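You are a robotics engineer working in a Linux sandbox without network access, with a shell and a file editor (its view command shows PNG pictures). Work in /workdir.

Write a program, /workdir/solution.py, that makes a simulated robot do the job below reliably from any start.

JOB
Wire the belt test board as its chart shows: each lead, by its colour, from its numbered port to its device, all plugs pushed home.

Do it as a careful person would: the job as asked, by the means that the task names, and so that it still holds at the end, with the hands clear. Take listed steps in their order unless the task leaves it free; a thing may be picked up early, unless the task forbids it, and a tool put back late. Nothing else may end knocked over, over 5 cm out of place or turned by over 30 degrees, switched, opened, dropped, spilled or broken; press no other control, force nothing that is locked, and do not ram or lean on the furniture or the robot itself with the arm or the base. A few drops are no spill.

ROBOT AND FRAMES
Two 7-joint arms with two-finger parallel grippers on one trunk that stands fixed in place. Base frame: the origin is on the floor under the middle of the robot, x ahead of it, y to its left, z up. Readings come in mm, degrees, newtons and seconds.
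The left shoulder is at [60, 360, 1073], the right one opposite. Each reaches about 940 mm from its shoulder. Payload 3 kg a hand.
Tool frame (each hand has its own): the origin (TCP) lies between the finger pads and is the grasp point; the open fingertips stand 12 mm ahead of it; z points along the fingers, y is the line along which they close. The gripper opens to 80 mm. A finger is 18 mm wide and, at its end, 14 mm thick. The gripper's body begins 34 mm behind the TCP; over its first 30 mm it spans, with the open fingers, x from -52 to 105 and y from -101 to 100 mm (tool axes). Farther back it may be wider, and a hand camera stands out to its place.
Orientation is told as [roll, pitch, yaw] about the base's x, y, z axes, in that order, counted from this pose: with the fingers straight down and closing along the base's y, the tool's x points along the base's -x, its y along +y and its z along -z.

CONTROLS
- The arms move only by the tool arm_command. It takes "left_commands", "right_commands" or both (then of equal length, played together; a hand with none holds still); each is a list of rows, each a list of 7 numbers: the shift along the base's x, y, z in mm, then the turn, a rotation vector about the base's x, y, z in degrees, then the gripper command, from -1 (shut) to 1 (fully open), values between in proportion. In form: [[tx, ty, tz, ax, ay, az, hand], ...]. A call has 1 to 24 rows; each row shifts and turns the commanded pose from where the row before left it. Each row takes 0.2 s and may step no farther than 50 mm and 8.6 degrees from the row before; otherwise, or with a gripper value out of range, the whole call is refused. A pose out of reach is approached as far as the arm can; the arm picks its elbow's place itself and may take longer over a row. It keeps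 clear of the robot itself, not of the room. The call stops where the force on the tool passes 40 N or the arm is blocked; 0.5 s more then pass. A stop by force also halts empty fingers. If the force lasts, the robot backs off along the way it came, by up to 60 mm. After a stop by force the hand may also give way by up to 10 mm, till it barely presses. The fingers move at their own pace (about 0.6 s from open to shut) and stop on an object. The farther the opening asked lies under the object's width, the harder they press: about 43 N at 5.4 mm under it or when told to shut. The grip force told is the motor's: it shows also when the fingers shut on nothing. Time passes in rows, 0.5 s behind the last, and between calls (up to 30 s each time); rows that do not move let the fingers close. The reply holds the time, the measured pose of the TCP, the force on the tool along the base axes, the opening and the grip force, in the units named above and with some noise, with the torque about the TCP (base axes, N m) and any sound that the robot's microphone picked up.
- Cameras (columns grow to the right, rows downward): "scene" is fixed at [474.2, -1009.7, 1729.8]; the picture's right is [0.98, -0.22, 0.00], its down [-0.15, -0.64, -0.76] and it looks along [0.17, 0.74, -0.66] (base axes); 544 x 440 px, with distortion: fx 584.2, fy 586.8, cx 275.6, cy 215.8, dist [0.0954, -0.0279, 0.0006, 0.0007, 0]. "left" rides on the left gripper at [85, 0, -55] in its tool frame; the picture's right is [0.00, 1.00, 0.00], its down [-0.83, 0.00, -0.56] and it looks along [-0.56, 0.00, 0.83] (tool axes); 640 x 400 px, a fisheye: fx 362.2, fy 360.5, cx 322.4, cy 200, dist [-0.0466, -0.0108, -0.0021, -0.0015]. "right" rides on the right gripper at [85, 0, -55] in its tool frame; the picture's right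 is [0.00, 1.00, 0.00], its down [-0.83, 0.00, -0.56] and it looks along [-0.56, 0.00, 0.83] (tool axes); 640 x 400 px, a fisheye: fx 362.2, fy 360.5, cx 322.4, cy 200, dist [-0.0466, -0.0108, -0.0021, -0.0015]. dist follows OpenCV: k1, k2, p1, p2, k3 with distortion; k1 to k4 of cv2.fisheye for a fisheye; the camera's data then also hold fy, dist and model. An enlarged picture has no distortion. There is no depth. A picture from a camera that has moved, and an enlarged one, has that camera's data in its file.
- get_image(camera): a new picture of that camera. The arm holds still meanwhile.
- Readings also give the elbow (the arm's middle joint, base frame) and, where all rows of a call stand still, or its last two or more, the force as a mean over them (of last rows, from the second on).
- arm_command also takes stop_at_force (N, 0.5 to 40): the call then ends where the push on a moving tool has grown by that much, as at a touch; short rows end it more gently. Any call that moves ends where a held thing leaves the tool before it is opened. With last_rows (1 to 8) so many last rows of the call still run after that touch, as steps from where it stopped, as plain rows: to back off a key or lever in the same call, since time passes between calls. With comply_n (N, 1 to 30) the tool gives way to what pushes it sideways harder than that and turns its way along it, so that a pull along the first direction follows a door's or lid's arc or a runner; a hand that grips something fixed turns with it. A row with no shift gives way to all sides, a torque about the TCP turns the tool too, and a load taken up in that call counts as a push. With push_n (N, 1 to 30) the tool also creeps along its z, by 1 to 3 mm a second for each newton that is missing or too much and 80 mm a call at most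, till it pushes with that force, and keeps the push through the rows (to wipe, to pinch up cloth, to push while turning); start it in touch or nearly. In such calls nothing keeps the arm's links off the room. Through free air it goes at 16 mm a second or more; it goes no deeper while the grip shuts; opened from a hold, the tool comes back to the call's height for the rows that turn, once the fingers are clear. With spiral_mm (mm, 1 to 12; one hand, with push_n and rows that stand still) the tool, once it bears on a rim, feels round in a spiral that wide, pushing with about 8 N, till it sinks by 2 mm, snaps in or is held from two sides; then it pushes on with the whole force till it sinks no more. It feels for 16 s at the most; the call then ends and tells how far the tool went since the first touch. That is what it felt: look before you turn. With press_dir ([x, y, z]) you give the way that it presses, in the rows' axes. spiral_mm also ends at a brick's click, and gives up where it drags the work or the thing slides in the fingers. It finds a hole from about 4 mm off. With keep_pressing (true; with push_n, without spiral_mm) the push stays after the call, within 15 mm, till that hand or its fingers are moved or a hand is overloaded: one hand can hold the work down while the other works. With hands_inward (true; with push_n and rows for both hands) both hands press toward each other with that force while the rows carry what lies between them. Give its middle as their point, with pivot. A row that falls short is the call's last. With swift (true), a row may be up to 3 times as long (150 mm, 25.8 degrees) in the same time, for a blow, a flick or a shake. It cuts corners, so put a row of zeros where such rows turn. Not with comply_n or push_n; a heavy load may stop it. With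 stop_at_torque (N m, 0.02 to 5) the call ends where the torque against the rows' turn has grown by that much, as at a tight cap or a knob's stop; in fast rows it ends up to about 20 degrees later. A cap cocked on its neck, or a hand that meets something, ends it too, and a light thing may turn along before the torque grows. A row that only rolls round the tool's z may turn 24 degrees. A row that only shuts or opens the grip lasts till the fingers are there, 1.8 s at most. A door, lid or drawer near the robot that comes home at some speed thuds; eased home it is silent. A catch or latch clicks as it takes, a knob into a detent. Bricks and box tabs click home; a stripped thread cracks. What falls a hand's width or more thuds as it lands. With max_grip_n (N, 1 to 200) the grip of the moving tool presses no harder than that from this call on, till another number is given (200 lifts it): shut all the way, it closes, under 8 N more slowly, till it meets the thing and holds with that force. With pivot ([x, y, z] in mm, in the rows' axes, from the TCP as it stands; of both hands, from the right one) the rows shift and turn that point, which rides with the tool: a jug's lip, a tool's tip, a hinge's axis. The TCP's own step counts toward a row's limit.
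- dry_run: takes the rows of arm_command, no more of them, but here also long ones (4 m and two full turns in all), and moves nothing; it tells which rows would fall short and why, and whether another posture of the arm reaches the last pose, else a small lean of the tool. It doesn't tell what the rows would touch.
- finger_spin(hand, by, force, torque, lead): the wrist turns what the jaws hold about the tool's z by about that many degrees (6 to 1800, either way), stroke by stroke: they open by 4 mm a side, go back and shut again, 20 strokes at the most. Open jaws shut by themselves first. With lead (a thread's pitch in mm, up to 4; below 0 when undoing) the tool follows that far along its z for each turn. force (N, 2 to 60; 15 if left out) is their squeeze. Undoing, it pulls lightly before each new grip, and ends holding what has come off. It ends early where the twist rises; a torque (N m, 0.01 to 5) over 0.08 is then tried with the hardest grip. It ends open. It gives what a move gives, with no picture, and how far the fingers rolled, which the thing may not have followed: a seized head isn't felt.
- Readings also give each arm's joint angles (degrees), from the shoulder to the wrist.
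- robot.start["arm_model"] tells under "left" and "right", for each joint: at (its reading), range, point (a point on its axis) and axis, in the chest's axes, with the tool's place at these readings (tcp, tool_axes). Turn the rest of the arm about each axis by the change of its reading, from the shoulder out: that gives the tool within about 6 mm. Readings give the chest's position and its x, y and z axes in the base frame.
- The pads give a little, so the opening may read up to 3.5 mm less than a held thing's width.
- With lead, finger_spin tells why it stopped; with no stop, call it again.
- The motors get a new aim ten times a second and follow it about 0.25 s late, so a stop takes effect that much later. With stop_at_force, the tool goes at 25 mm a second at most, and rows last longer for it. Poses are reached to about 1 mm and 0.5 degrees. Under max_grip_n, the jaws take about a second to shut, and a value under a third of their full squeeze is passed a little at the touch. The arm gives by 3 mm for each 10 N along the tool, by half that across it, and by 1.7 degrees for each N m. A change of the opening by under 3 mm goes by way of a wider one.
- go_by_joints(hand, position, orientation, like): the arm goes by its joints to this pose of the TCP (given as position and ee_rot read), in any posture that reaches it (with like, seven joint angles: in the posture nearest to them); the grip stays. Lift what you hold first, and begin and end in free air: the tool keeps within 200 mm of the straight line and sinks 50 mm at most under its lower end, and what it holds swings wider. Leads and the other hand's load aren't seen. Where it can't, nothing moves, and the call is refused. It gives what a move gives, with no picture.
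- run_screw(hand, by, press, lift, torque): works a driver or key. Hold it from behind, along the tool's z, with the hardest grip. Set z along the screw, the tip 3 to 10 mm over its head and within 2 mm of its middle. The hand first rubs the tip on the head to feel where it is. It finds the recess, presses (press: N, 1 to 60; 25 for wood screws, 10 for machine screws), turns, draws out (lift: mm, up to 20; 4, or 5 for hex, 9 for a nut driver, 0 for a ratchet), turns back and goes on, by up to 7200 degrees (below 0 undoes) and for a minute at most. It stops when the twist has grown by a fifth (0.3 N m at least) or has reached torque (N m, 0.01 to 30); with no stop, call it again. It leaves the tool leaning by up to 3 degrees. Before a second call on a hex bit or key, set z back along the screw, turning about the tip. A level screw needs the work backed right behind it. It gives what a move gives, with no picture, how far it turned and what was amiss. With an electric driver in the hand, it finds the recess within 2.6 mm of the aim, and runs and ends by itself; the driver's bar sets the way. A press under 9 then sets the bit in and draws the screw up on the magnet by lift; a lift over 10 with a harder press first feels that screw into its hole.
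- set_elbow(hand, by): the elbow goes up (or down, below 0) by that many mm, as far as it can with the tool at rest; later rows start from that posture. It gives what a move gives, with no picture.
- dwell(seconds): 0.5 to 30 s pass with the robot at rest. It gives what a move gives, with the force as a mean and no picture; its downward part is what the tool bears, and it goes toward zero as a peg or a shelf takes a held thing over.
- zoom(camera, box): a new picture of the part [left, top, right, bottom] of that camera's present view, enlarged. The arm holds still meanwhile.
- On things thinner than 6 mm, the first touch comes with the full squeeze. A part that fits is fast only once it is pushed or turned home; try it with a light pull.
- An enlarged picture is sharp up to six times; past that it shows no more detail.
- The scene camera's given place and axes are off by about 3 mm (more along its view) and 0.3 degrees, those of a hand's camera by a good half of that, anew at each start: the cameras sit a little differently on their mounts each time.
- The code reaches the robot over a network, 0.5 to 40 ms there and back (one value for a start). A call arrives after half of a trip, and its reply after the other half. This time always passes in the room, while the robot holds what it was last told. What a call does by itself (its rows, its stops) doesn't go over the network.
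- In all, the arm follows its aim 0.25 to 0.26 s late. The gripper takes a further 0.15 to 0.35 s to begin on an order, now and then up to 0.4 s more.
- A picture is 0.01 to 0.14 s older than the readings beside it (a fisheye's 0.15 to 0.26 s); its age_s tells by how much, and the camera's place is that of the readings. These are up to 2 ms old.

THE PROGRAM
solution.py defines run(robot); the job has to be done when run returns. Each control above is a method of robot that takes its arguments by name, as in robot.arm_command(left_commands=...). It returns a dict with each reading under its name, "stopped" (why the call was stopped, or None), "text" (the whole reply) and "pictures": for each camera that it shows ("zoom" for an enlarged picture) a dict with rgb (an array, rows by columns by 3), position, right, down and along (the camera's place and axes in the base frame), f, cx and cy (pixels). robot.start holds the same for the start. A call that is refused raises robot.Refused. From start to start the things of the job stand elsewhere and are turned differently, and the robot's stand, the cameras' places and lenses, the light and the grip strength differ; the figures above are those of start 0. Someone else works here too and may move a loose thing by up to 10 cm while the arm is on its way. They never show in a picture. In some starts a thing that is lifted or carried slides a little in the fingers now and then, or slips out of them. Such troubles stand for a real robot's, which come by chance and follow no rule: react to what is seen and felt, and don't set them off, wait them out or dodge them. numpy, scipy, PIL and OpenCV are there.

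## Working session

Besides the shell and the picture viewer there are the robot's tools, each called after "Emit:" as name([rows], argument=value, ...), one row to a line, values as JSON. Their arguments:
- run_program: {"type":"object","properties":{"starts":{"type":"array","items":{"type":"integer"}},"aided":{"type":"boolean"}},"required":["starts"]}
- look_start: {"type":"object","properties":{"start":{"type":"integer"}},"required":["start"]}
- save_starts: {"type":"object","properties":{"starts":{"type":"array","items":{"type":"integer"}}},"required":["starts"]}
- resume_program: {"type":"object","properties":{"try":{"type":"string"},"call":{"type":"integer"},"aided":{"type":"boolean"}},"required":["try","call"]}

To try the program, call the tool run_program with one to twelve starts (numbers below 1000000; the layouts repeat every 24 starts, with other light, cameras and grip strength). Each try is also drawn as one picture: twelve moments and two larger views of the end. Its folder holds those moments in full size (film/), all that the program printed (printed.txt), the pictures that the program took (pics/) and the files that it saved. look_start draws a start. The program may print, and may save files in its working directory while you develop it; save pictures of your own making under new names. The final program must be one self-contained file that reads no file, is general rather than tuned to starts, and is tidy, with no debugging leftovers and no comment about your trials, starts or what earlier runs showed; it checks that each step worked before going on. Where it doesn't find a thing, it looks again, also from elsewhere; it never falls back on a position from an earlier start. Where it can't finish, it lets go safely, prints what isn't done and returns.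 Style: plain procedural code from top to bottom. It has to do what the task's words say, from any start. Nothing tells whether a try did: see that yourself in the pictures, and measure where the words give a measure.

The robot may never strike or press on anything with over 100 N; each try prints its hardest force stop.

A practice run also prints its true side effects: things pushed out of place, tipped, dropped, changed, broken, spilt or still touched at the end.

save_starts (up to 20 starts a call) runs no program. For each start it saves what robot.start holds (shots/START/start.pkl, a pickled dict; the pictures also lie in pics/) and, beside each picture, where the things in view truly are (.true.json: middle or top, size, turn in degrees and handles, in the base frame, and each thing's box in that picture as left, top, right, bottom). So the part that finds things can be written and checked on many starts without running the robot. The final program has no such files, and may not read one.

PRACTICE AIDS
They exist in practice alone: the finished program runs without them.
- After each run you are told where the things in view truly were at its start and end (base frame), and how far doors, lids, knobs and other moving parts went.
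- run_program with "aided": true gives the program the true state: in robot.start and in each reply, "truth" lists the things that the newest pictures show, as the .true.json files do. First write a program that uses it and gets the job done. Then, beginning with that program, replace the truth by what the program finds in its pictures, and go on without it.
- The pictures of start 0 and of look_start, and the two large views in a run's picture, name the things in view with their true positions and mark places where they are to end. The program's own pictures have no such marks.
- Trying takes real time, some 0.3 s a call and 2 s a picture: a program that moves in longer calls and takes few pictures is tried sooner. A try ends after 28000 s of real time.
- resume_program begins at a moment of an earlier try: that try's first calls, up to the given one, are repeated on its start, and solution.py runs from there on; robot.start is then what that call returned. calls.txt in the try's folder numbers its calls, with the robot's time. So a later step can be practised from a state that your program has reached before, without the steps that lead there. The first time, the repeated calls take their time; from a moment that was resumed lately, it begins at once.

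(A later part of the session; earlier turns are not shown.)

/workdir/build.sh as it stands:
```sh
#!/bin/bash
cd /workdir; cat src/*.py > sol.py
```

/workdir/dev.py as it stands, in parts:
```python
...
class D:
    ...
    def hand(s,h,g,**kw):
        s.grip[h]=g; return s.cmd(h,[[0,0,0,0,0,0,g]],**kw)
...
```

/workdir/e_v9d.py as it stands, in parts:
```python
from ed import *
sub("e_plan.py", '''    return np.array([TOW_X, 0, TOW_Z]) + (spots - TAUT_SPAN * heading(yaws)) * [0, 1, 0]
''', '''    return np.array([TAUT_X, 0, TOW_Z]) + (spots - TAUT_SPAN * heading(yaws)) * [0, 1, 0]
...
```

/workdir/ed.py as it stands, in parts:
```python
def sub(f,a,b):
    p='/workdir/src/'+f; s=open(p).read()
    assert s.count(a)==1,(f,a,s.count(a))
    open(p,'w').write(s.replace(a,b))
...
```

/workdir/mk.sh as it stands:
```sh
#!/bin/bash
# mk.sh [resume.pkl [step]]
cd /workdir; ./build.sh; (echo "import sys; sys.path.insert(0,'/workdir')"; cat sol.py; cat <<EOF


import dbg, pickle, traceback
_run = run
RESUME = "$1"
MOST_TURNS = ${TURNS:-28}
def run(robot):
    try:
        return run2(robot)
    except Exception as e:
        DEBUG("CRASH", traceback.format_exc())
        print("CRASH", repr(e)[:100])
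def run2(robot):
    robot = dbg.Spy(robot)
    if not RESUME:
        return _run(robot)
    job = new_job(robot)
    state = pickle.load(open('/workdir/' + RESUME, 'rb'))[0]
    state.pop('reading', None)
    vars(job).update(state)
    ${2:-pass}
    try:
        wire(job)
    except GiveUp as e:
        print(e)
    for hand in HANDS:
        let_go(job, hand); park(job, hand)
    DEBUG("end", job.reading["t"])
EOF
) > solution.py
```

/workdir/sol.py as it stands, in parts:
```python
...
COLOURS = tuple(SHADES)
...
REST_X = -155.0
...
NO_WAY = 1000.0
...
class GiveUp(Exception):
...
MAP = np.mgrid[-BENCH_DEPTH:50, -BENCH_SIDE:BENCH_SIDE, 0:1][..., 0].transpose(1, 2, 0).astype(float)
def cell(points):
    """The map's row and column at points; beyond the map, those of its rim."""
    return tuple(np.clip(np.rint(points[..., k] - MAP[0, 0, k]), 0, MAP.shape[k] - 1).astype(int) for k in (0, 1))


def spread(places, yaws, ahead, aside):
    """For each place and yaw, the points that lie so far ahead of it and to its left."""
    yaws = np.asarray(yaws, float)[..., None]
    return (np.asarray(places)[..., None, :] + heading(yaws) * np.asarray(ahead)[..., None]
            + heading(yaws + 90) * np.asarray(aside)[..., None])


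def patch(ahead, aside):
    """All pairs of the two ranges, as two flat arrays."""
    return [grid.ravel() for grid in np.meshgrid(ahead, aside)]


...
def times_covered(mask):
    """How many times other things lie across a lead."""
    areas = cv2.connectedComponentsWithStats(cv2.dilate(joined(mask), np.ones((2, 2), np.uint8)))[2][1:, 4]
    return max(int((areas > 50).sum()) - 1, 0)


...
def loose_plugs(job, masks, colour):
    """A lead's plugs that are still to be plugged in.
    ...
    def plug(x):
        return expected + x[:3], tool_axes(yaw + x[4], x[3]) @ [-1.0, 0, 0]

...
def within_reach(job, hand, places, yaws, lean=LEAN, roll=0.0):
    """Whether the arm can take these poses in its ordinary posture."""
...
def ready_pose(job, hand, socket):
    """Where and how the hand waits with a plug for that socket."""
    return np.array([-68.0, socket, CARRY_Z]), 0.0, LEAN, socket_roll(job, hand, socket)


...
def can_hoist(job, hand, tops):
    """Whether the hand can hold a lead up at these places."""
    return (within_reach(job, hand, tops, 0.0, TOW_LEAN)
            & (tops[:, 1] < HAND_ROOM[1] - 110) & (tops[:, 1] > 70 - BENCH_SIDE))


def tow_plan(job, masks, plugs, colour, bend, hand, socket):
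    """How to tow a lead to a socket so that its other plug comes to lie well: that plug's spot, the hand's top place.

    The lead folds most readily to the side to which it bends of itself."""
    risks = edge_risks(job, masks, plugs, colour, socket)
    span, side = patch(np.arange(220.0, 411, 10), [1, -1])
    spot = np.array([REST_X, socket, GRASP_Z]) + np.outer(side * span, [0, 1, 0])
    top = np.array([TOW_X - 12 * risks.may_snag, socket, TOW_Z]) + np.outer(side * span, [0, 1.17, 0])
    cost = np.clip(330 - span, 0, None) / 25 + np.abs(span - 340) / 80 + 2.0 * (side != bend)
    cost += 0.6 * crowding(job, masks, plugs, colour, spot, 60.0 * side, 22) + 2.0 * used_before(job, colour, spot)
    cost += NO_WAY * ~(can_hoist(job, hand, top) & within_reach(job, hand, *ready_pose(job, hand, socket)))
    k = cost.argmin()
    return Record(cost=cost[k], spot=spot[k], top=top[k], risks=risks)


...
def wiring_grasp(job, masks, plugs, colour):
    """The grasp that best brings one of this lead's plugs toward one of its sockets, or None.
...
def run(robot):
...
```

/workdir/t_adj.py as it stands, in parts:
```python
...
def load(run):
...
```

View /workdir/v/a.png

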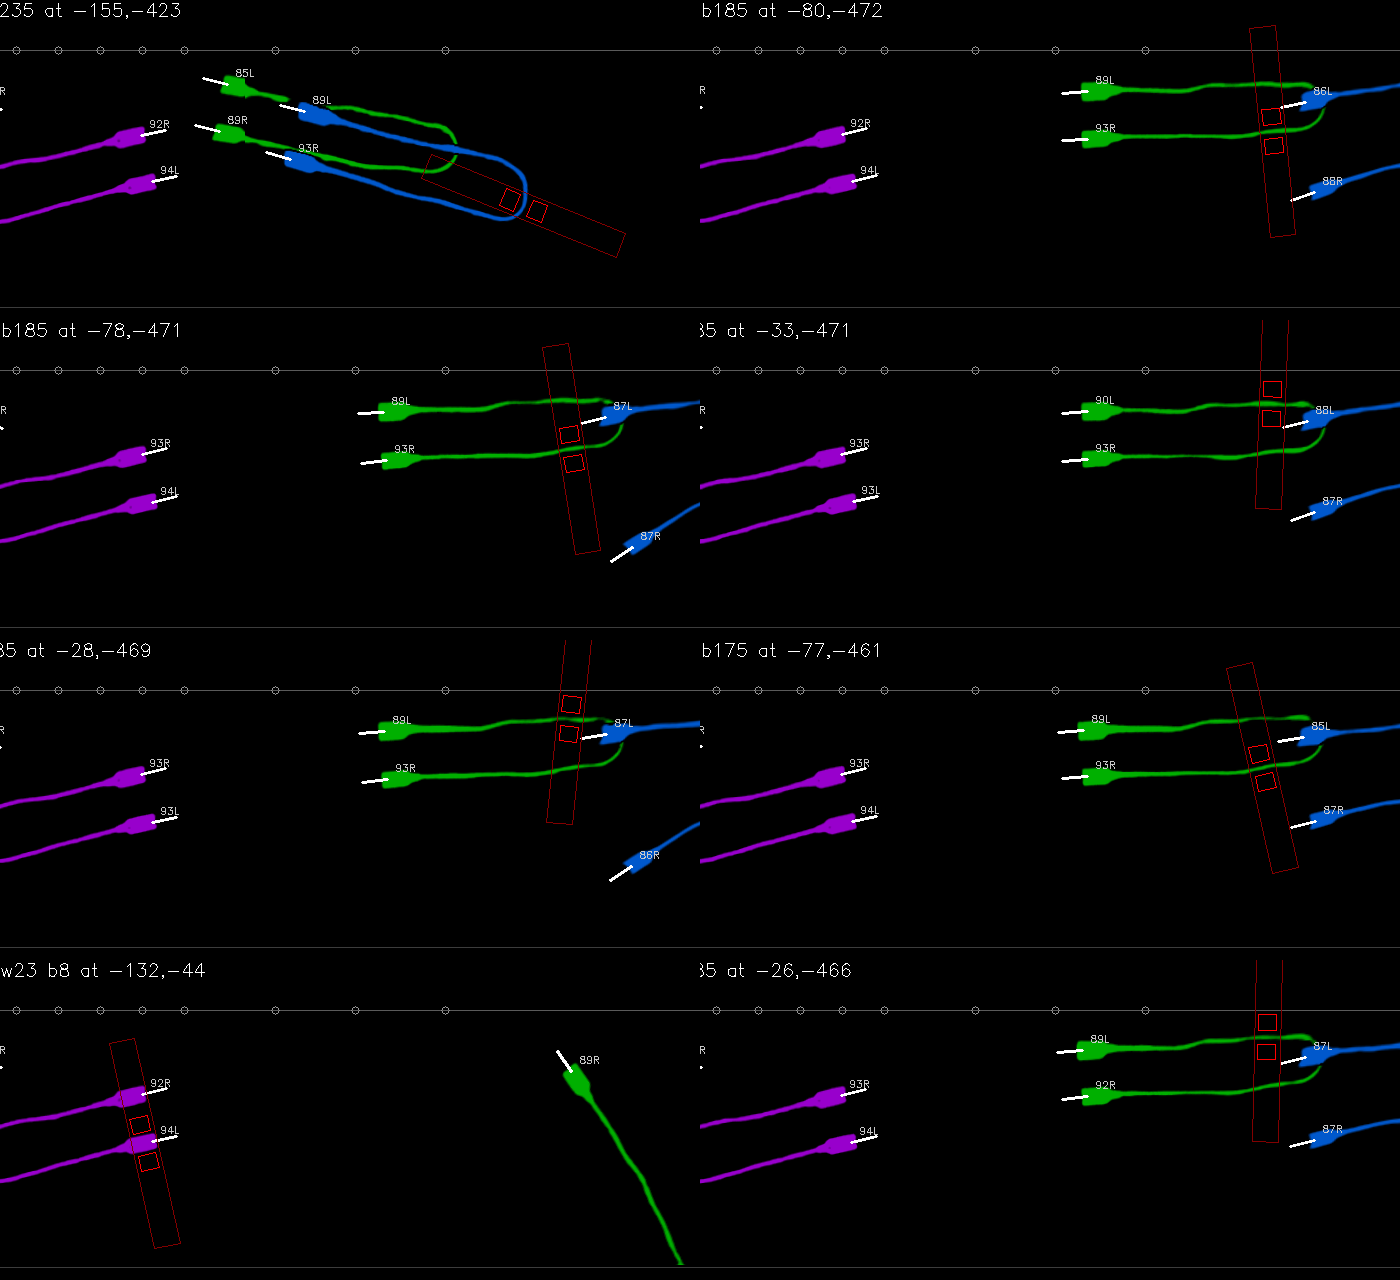

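```bash
cd /workdir; cat > t_pull.py <<'EOF'
import sys,glob,re,os,numpy as np, sol as S, dbg
from multiprocessing import Pool
S.DEBUG=lambda *a,**k:None
def one(run):
    out=[]
    if not os.path.exists(run+'/log.txt'): return out
    L=open(run+'/log.txt').read().split('\n')
    for l in L:
        m=re.match(r'plan (\d+) .* (\w+)>pull.* b(\d+) at',l)
        if not m: continue
        n=int(m[1]); c=m[2]
        try:
            job,masks=dbg.load('%s/plan%02d.pkl'%(run,n)); j2,m2=dbg.load('%s/plan%02d.pkl'%(run,n+1))
        except Exception as e: continue
        plugs=[p for k in S.COLOURS for p in S.loose_plugs(job,masks,k)]
        own=[p for p in plugs if p.colour==c]
        cable=S.MAP[masks[c]>.5]
        oth=[p for p in plugs if p.colour!=c]
        hinge=np.mean([p.hinge for p in own],0)
        d=[(round(float(np.linalg.norm(p.place-hinge))),round(float(np.linalg.norm(cable-p.place,axis=1).min())),p.colour[0]) for p in oth]
        p2=[p for k in S.COLOURS for p in S.loose_plugs(j2,m2,k)]
        moved=[(p.colour[0],round(min([float(np.linalg.norm(p.place-q.place)) for q in p2 if q.colour==p.colour] or [999]))) for p in oth]
        moved=[x for x in moved if x[1]>25]
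        out.append('%s L%d n%d %s b%s cov%d near %s moved %s own after %s'%(run[5:],int(run.split('start')[1])%24,n,c,m[3],S.times_covered(masks[c]),min(d),moved,[tuple(p.place[:2].round().astype(int).tolist()) for p in p2 if p.colour==c]))
    return out
if __name__=='__main__':
    runs=[r for a in sys.argv[1:] for r in sorted(glob.glob('runs/'+a+'*')) if os.path.isdir(r)]
    with Pool(2) as p:
        for o in p.imap(one,runs):
            for s in o: print(s,flush=True)
EOF
time OMP_NUM_THREADS=1 python3 t_pull.py 026 027 028 034 035 037 > v/pulls.txt; sort -k2,2V -s v/pulls.txt | cut -c1-150
```

```text
034_start98 L2 n1 blue b235 cov0 near (220, 33, 'g') moved [] own after [(-122, -509), (-20, -505)]
034_start98 L2 n2 green b245 cov0 near (115, 100, 'b') moved [('b', 31)] own after [(-121, -433), (-206, -439)]
026_start27 L3 n1 blue b235 cov0 near (115, 60, 'g') moved [] own after [(-91, -496), (-37, -511)]
026_start27 L3 n2 green b235 cov0 near (60, 41, 'b') moved [] own after [(-116, -442), (-194, -437)]
026_start28 L4 n1 blue b235 cov1 near (242, 47, 'g') moved [('g', 110), ('g', 110)] own after [(-16, -508), (-76, -487)]
026_start28 L4 n12 green b235 cov1 near (105, 11, 'b') moved [('b', 65)] own after [(-171, -426), (-104, -438)]
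028_start52 L4 n1 blue b235 cov1 near (241, 47, 'g') moved [('g', 141), ('g', 142)] own after [(-94, -492), (-30, -511)]
034_start100 L4 n1 blue b235 cov1 near (241, 47, 'g') moved [('g', 128), ('g', 129)] own after [(-89, -490), (-29, -510)]
035_start100 L4 n1 blue b235 cov1 near (242, 47, 'g') moved [('g', 118), ('g', 118)] own after [(-29, -513), (-92, -491)]
035_start100 L4 n10 green b245 cov1 near (110, 10, 'b') moved [('b', 56)] own after [(-119, -428), (-168, -423)]
037_start100 L4 n1 blue b235 cov1 near (242, 47, 'g') moved [('g', 120), ('g', 120)] own after [(-32, -507), (-88, -488)]
035_start77 L5 n1 blue b235 cov0 near (188, 60, 'g') moved [] own after [(-91, -509), (-33, -507)]
035_start77 L5 n2 green b245 cov0 near (164, 147, 'b') moved [] own after [(-199, -432), (-216, -441)]
037_start77 L5 n1 blue b235 cov0 near (188, 60, 'g') moved [] own after [(-109, -508), (16, -508)]
037_start77 L5 n2 green b235 cov0 near (147, 130, 'b') moved [] own after [(-186, -416), (-203, -432)]
028_start54 L6 n1 green b245 cov0 near (236, 36, 'b') moved [] own after [(-111, -432), (-190, -434)]
028_start54 L6 n2 blue b235 cov0 near (92, 49, 'g') moved [] own after [(-80, -507), (-9, -503)]
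034_start102 L6 n1 green b245 cov0 near (235, 36, 'b') moved [] own after [(-124, -427), (-200, -434)]
034_start102 L6 n2 blue b235 cov0 near (105, 60, 'g') moved [] own after [(-94, -508), (-24, -500)]
035_start102 L6 n1 green b245 cov0 near (235, 36, 'b') moved [] own after [(-123, -426), (-192, -435)]
035_start102 L6 n2 blue b235 cov0 near (104, 59, 'g') moved [] own after [(-94, -507), (-19, -500)]
037_start102 L6 n1 green b245 cov0 near (236, 36, 'b') moved [] own after [(-74, -438), (-191, -436)]
037_start102 L6 n2 blue b235 cov0 near (54, 13, 'g') moved [('g', 91)] own after [(-92, -508), (-26, -499)]
026_start31 L7 n1 blue b235 cov0 near (179, 90, 'g') moved [] own after [(-53, -488), (-69, -504)]
026_start31 L7 n2 green b235 cov0 near (81, 76, 'b') moved [] own after [(-79, -433), (-204, -456)]
028_start55 L7 n1 blue b235 cov0 near (180, 90, 'g') moved [('g', 272), ('g', 252)] own after [(-99, -493), (-45, -502)]
034_start103 L7 n1 blue b235 cov0 near (177, 89, 'g') moved [] own after [(-96, -228), (-53, -241)]
034_start103 L7 n2 blue b235 cov0 near (178, 90, 'g') moved [] own after [(-62, -503)]
034_start103 L7 n3 green b235 cov0 near (85, 81, 'b') moved [] own after [(-95, -427), (-203, -455)]
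026_start32 L8 n1 blue b235 cov0 near (320, 83, 'g') moved [] own after [(-99, -500), (-34, -496)]
026_start32 L8 n2 green b245 cov0 near (95, 88, 'b') moved [] own after [(-114, -432), (-196, -435)]
034_start104 L8 n1 blue b235 cov0 near (320, 82, 'g') moved [] own after [(-88, -499), (-26, -496)]
034_start104 L8 n2 green b245 cov0 near (98, 92, 'b') moved [] own after [(-111, -433), (-192, -434)]
035_start104 L8 n1 blue b235 cov0 near (320, 82, 'g') moved [] own after [(-103, -504), (-14, -501)]
035_start104 L8 n2 green b245 cov0 near (96, 90, 'b') moved [] own after [(-114, -433), (-192, -434)]
037_start104 L8 n1 blue b235 cov0 near (320, 81, 'g') moved [] own after [(-99, -506), (-8, -502)]
037_start104 L8 n2 green b245 cov0 near (100, 93, 'b') moved [] own after [(-110, -434), (-192, -434)]
026_start34 L10 n1 green b235 cov0 near (204, 62, 'b') moved [] own after [(-134, -415), (-115, -429)]
026_start34 L10 n2 blue b235 cov1 near (107, 66, 'g') moved [] own after [(-80, -510), (-13, -498)]
028_start59 L11 n1 green b245 cov0 near (318, 97, 'b') moved [] own after [(-196, -437), (-121, -430)]
028_start59 L11 n2 blue b235 cov0 near (91, 67, 'g') moved [] own after [(-1, -506), (-21, -489)]
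034_start107 L11 n1 green b245 cov0 near (318, 97, 'b') moved [] own after [(-118, -432), (-195, -436)]
034_start107 L11 n2 blue b235 cov0 near (88, 65, 'g') moved [] own after [(-98, -507), (-5, -504)]
035_start107 L11 n1 green b245 cov0 near (318, 97, 'b') moved [] own after [(-98, -430), (-206, -435)]
035_start107 L11 n2 blue b235 cov0 near (68, 48, 'g') moved [] own after [(-68, -505), (-9, -507)]
037_start107 L11 n1 green b245 cov0 near (318, 98, 'b') moved [] own after [(-116, -431), (-194, -433)]
037_start107 L11 n2 blue b235 cov0 near (86, 63, 'g') moved [] own after [(-63, -505), (-11, -498)]
026_start60 L12 n1 green b235 cov0 near (225, 70, 'b') moved [] own after [(-114, -434), (-205, -435)]
026_start60 L12 n2 blue b225 cov1 near (105, 57, 'g') moved [] own after [(-85, -504), (-20, -495)]
028_start84 L12 n1 blue b245 cov0 near (308, 77, 'g') moved [] own after [(-81, -505), (-8, -502)]
028_start84 L12 n2 green b235 cov0 near (176, 156, 'b') moved [] own after [(-125, -429), (-205, -437)]
034_start108 L12 n1 blue b225 cov0 near (308, 77, 'g') moved [] own after [(-79, -503), (-11, -499)]
034_start108 L12 n2 green b235 cov0 near (177, 155, 'b') moved [] own after [(-139, -426), (-214, -437)]
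028_start62 L14 n1 green b235 cov0 near (181, 44, 'b') moved [] own after [(-117, -425), (-180, -430)]
028_start62 L14 n2 blue b225 cov1 near (109, 55, 'g') moved [] own after [(-73, -513), (2, -504)]
028_start63 L15 n1 blue b235 cov0 near (282, 58, 'g') moved [] own after [(-92, -503), (-20, -508)]
028_start63 L15 n2 green b245 cov0 near (169, 151, 'b') moved [] own after [(-123, -415), (-106, -437)]
028_start64 L16 n1 blue b235 cov0 near (250, 57, 'g') moved [] own after [(-93, -507), (-20, -500)]
028_start64 L16 n2 green b235 cov0 near (173, 167, 'b') moved [] own after [(-173, -379)]
034_start112 L16 n1 blue b245 cov0 near (251, 58, 'g') moved [] own after [(-89, -508), (-18, -496)]
034_start112 L16 n2 green b235 cov0 near (178, 172, 'b') moved [] own after [(-218, -414), (-232, -435)]
026_start41 L17 n1 blue b225 cov0 near (306, 76, 'g') moved [] own after [(-84, -508), (-20, -494)]
026_start41 L17 n2 green b245 cov0 near (116, 107, 'b') moved [] own after [(-115, -434), (-196, -438)]
028_start65 L17 n1 blue b225 cov0 near (306, 76, 'g') moved [] own after [(-85, -508), (-24, -494)]
028_start65 L17 n2 green b245 cov0 near (115, 106, 'b') moved [] own after [(-130, -419), (-110, -435)]
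034_start113 L17 n1 blue b245 cov0 near (306, 76, 'g') moved [] own after [(-87, -507), (-16, -499)]
034_start113 L17 n2 green b245 cov0 near (114, 105, 'b') moved [] own after [(-117, -431), (-209, -437)]
035_start113 L17 n1 blue b245 cov0 near (306, 76, 'g') moved [] own after [(-95, -509), (-22, -493)]
035_start113 L17 n2 green b245 cov0 near (111, 102, 'b') moved [] own after [(-134, -427), (-204, -440)]
037_start113 L17 n1 blue b245 cov0 near (306, 76, 'g') moved [] own after [(-87, -508), (-18, -494)]
037_start113 L17 n2 green b245 cov0 near (114, 105, 'b') moved [] own after [(-106, -427), (-197, -436)]
028_start66 L18 n1 green b235 cov0 near (340, 98, 'b') moved [('b', 66), ('b', 58)] own after [(-95, -504), (-24, -507)]
028_start66 L18 n2 blue b235 cov1 near (33, 28, 'g') moved [('g', 72)] own after [(-157, -439), (-57, -436)]
034_start114 L18 n1 green b235 cov0 near (341, 99, 'b') moved [('b', 111), ('b', 111)] own after [(-89, -502), (-32, -509)]
034_start114 L18 n6 blue b235 cov1 near (25, 16, 'g') moved [('g', 57)] own after [(-96, -418), (-170, -439)]
035_start114 L18 n1 green b235 cov0 near (340, 98, 'b') moved [('b', 108), ('b', 107)] own after [(-95, -500), (-7, -502)]
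035_start114 L18 n2 blue b235 cov1 near (26, 11, 'g') moved [] own after [(-156, -436), (-77, -425)]
035_start18 L18 n1 green b235 cov0 near (341, 99, 'b') moved [('b', 109), ('b', 108)] own after [(-103, -503), (-43, -505)]
035_start18 L18 n2 blue b175 cov1 near (16, 15, 'g') moved [] own after [(-140, -419), (-87, -438)]
035_start42 L18 n1 green b235 cov0 near (340, 99, 'b') moved [('b', 108), ('b', 108)] own after [(-96, -501), (-9, -501)]
035_start42 L18 n2 blue b235 cov1 near (26, 11, 'g') moved [] own after [(-78, -428), (-154, -434)]
035_start66 L18 n1 green b235 cov0 near (340, 98, 'b') moved [('b', 110), ('b', 112)] own after [(-17, -501), (-100, -502)]
035_start66 L18 n8 blue b235 cov1 near (25, 13, 'g') moved [('g', 83)] own after [(-152, -437), (-79, -421)]
037_start114 L18 n1 green b235 cov0 near (340, 98, 'b') moved [('b', 109), ('b', 106)] own after [(-100, -502), (-33, -508)]
037_start114 L18 n2 blue b185 cov1 near (17, 14, 'g') moved [('g', 68)] own after [(-134, -411), (-99, -432)]
037_start18 L18 n1 green b235 cov0 near (342, 100, 'b') moved [('b', 114), ('b', 106)] own after [(-92, -503), (-28, -501)]
037_start18 L18 n2 blue b185 cov1 near (14, 17, 'g') moved [] own after [(-140, -413), (-75, -436)]
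037_start42 L18 n1 green b245 cov0 near (340, 98, 'b') moved [('b', 108), ('b', 106)] own after [(-96, -502), (-7, -503)]
037_start42 L18 n2 blue b235 cov1 near (24, 12, 'g') moved [('g', 90)] own after [(-152, -435), (-74, -428)]
037_start66 L18 n1 green b235 cov0 near (341, 99, 'b') moved [('b', 108), ('b', 108)] own after [(-96, -501), (-11, -501)]
037_start66 L18 n2 blue b235 cov1 near (25, 12, 'g') moved [] own after [(-154, -439), (-78, -423)]
026_start43 L19 n1 blue b235 cov0 near (265, 49, 'g') moved [] own after [(-85, -506), (-14, -501)]
026_start43 L19 n2 green b235 cov0 near (177, 158, 'b') moved [] own after [(-124, -429), (-206, -439)]
026_start44 L20 n1 green b235 cov1 near (278, 50, 'b') moved [('b', 90), ('b', 68)] own after [(-201, -433), (-177, -448)]
026_start44 L20 n2 blue b235 cov1 near (71, 11, 'g') moved [('g', 35), ('g', 31)] own after [(-50, -509), (-91, -500)]
026_start45 L21 n1 blue b235 cov0 near (314, 70, 'g') moved [('g', 165), ('g', 153)] own after [(-52, -505), (-161, -522)]
026_start45 L21 n2 green b185 cov1 near (8, 14, 'b') moved [] own after [(-92, -284), (-42, -280)]
026_start45 L21 n3 green b185 cov1 near (10, 15, 'b') moved [] own after [(-170, -503), (-40, -490)]
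028_start69 L21 n1 blue b235 cov0 near (314, 71, 'g') moved [('g', 167), ('g', 153)] own after [(-44, -502), (-159, -521)]
028_start69 L21 n2 green b175 cov1 near (5, 17, 'b') moved [('b', 79), ('b', 30)] own after [(-128, -433), (-72, -409)]
034_start117 L21 n1 blue b235 cov0 near (314, 70, 'g') moved [('g', 169), ('g', 161)] own after [(-142, -514), (-52, -505)]
034_start117 L21 n2 green b185 cov1 near (14, 15, 'b') moved [] own after [(-89, -287), (-41, -287)]
034_start117 L21 n3 green b185 cov1 near (13, 15, 'b') moved [('b', 84)] own after [(-74, -425), (-197, -414)]
035_start117 L21 n1 blue b235 cov0 near (313, 70, 'g') moved [('g', 168), ('g', 156)] own after [(-131, -515), (-47, -503)]
035_start117 L21 n2 green b175 cov1 near (10, 18, 'b') moved [] own after [(-86, -287), (-40, -282)]
035_start117 L21 n3 green b185 cov1 near (10, 17, 'b') moved [('b', 37), ('b', 71)] own after [(-42, -445), (-215, -414)]
037_start117 L21 n1 blue b235 cov0 near (313, 70, 'g') moved [('g', 167), ('g', 156)] own after [(-47, -505), (-177, -532)]
037_start117 L21 n2 green b185 cov1 near (11, 14, 'b') moved [] own after [(-89, -287), (-41, -284)]
037_start117 L21 n3 green b185 cov1 near (1, 12, 'b') moved [('b', 999), ('b', 999)] own after [(-61, -471)]
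026_start46 L22 n1 blue b235 cov0 near (254, 67, 'g') moved [] own after [(-114, -511)]
026_start46 L22 n2 green b235 cov0 near (151, 132, 'b') moved [('b', 36)] own after [(-120, -433), (-200, -436)]
026_start47 L23 n1 blue b235 cov0 near (208, 40, 'g') moved [] own after [(-121, -508)]
026_start47 L23 n2 green b235 cov0 near (128, 106, 'b') moved [('b', 104)] own after [(-190, -422), (-206, -434)]
028_start71 L23 n1 blue b235 cov0 near (208, 40, 'g') moved [] own after [(-42, -506), (-122, -509)]
028_start71 L23 n2 green b235 cov0 near (128, 107, 'b') moved [] own after [(-126, -504)]
034_start119 L23 n1 blue b235 cov0 near (208, 40, 'g') moved [] own after [(13, -509), (-3, -486)]
034_start119 L23 n2 green b235 cov0 near (243, 213, 'b') moved [] own after [(-176, -432), (-196, -434)]
035_start119 L23 n1 blue b235 cov0 near (207, 40, 'g') moved [] own after [(-8, -506), (-25, -480)]
035_start119 L23 n2 green b235 cov0 near (220, 190, 'b') moved [] own after [(-199, -418), (-213, -433)]
037_start119 L23 n1 blue b235 cov0 near (208, 40, 'g') moved [] own after [(-5, -505), (-27, -484)]
037_start119 L23 n2 green b235 cov0 near (218, 189, 'b') moved [] own after [(-105, -375)]
real	5m23.569s
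user	9m29.571s
sys	1m4.055s
```

```bash
cd /workdir; cp sol.py sol_old.py; cat > e_v10b.py <<'EOF'
from ed import *
sub("e_plan.py","""    The lead folds most readily to the side to which it bends of itself.\"\"\"
""","""    The lead folds most readily to the side to which it bends of itself. Its other plug touches down under the top
    place, where it could sweep a loose lead off the bench.\"\"\"
""")
sub("e_plan.py","""    cost += NO_WAY * ~(can_hoist(job, hand, top) & within_reach(job, hand, *ready_pose(job, hand, socket)))
""","""    loose = np.max([masks[other] * (other != colour and not job.plugged[other]) for other in COLOURS], 0)
    cost += 25 * cv2.GaussianBlur(loose, (0, 0), 25)[cell(top * [0, 1, 0] + [REST_X - 25, 0, 0])]
    cost += NO_WAY * ~(can_hoist(job, hand, top) & within_reach(job, hand, *ready_pose(job, hand, socket)))
""")
EOF
PYTHONPATH=. python3 e_v10b.py; ./build.sh; cat > t_tow.py <<'EOF'
import sys,glob,re,os,numpy as np, sol as S, sol_old as O, dbg
from multiprocessing import Pool
S.DEBUG=O.DEBUG=lambda *a,**k:None
def one(run):
    out=[]
    L=open(run+'/log.txt').read().split('\n'); n=c=None
    for l in L:
        m=re.match(r'plan (\d+) .* (\w+)>-?\d',l)
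        if l.startswith('plan'): n,c=(int(m[1]),m[2]) if m else (None,None)
        if not(l.startswith('tow') and n): continue
        job,masks=dbg.load('%s/plan%02d.pkl'%(run,n))
        plugs=[p for k in S.COLOURS for p in S.loose_plugs(job,masks,k)]
        r=[]
        for M in (O,S):
            g=M.wiring_grasp(job,masks,plugs,c)
            t=M.tow_plan(job,masks,plugs,c,g.plug.side,g.hand,g.errand.socket)
            r.append((g.hand[0],round(g.errand.socket),g.plug.side,round(g.cost,1),round(t.spot[1]),round(t.spot[1]-g.errand.socket),round(t.cost,1)))
        out.append(('  ' if r[0][:5]==r[1][:5] else '* ')+'%s n%d %s %s -> %s'%(run[5:],n,c,*[tuple(map(lambda v:v if isinstance(v,str) else float(v),x)) for x in r])); n=None
    return out
if __name__=='__main__':
    runs=[r for a in sys.argv[1:] for r in sorted(glob.glob('runs/'+a+'*')) if os.path.isdir(r)]
    with Pool(2) as p:
        for o in p.imap(one,runs):
            for s in o: print(s,flush=True)
EOF
time OMP_NUM_THREADS=1 python3 t_tow.py 034 028 > v/tows.txt; wc -l v/tows.txt; grep '^\*' v/tows.txt
```

```text
119 v/tows.txt
* 034_start100 n2 purple ('r', -255.0, 1.0, 0.0, 85.0, 340.0, 0.0) -> ('r', -255.0, 1.0, 0.0, 75.0, 330.0, 0.5)
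* 034_start107 n3 purple ('r', -255.0, 1.0, 1.4, 85.0, 340.0, 0.0) -> ('r', -255.0, 1.0, 1.4, 75.0, 330.0, 0.3)
* 034_start114 n4 yellow ('l', -175.0, 1.0, 0.3, 165.0, 340.0, 0.0) -> ('l', -175.0, 1.0, 0.3, 155.0, 330.0, 0.4)
* 034_start117 n15 blue ('r', -42.0, 1.0, 0.0, -372.0, -330.0, 3.2) -> ('r', -42.0, 1.0, 0.0, -342.0, -300.0, 5.2)
* 028_start52 n2 purple ('r', -255.0, 1.0, 0.0, 85.0, 340.0, 0.0) -> ('r', -255.0, 1.0, 0.0, 75.0, 330.0, 0.6)
* 028_start55 n2 purple ('r', -84.0, -1.0, 0.0, -414.0, -330.0, 0.3) -> ('r', -255.0, 1.0, 0.0, 75.0, 330.0, 0.3)
* 028_start59 n3 purple ('r', -255.0, 1.0, 1.4, 85.0, 340.0, 0.0) -> ('r', -255.0, 1.0, 1.4, 75.0, 330.0, 0.3)
* 028_start66 n3 purple ('l', -84.0, 1.0, 0.4, 186.0, 270.0, 3.8) -> ('l', -84.0, 1.0, 0.4, 176.0, 260.0, 4.5)
real	1m44.081s
user	3m9.254s
sys	0m12.252s
```

```bash
cd /workdir; cat > e_v10c.py <<'EOF'
from ed import *
sub("e_plan.py","""    cost += 25 * cv2.GaussianBlur(loose, (0, 0), 25)[cell(top * [0, 1, 0] + [REST_X - 25, 0, 0])]
""","""    swept = spread(top * [0, 1, 0], 0.0, *patch([REST_X - 25], [-45.0, 0, 45]))
    cost += 20 * cv2.GaussianBlur(loose, (0, 0), 25)[cell(swept)].max(1)
""")
EOF
PYTHONPATH=. python3 e_v10c.py; ./build.sh; time OMP_NUM_THREADS=1 python3 t_tow.py 034 028 > v/tows.txt; wc -l v/tows.txt; grep '^\*' v/tows.txt
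```

```text
119 v/tows.txt
* 034_start100 n2 purple ('r', -255.0, 1.0, 0.0, 85.0, 340.0, 0.0) -> ('r', -255.0, 1.0, 0.0, 45.0, 300.0, 2.3)
* 034_start102 n3 purple ('r', -255.0, 1.0, 0.4, 85.0, 340.0, 0.0) -> ('r', -255.0, 1.0, 0.4, 75.0, 330.0, 0.9)
* 034_start107 n3 purple ('r', -255.0, 1.0, 1.4, 85.0, 340.0, 0.0) -> ('r', -255.0, 1.0, 1.4, 55.0, 310.0, 2.0)
* 034_start114 n4 yellow ('l', -175.0, 1.0, 0.3, 165.0, 340.0, 0.0) -> ('l', -175.0, 1.0, 0.3, 125.0, 300.0, 2.1)
* 034_start117 n4 purple ('r', -255.0, 1.0, 0.0, 85.0, 340.0, 0.1) -> ('r', -255.0, 1.0, 0.0, 75.0, 330.0, 0.3)
* 034_start117 n15 blue ('r', -42.0, 1.0, 0.0, -372.0, -330.0, 3.2) -> ('r', -42.0, 1.0, 0.0, -362.0, -320.0, 5.0)
* 034_start98 n3 purple ('r', -255.0, 1.0, 0.4, 85.0, 340.0, 0.0) -> ('r', -255.0, 1.0, 0.4, 65.0, 320.0, 1.1)
* 028_start52 n2 purple ('r', -255.0, 1.0, 0.0, 85.0, 340.0, 0.0) -> ('r', -255.0, 1.0, 0.0, 45.0, 300.0, 2.4)
* 028_start54 n3 purple ('r', -255.0, 1.0, 0.3, 85.0, 340.0, 0.0) -> ('r', -255.0, 1.0, 0.3, 75.0, 330.0, 0.9)
* 028_start59 n3 purple ('r', -255.0, 1.0, 1.4, 85.0, 340.0, 0.0) -> ('r', -255.0, 1.0, 1.4, 55.0, 310.0, 2.0)
* 028_start62 n7 orange ('l', 0.0, 1.0, 0.0, 350.0, 350.0, 0.5) -> ('l', 0.0, 1.0, 0.0, 360.0, 360.0, 0.5)
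* 028_start66 n3 purple ('l', -84.0, 1.0, 0.4, 186.0, 270.0, 3.8) -> ('r', -255.0, 1.0, 3.1, 15.0, 270.0, 3.3)
* 028_start69 n3 purple ('r', -255.0, 1.0, 0.0, 85.0, 340.0, 0.1) -> ('r', -255.0, 1.0, 0.0, 75.0, 330.0, 0.3)
real	1m46.627s
user	3m15.004s
sys	0m12.993s
```

```bash
cd /workdir; cp -r src src_v10; TURNS=70 ./mk.sh; python3 -c "import ast;ast.parse(open('solution.py').read())"
```

```text
(no output)
```

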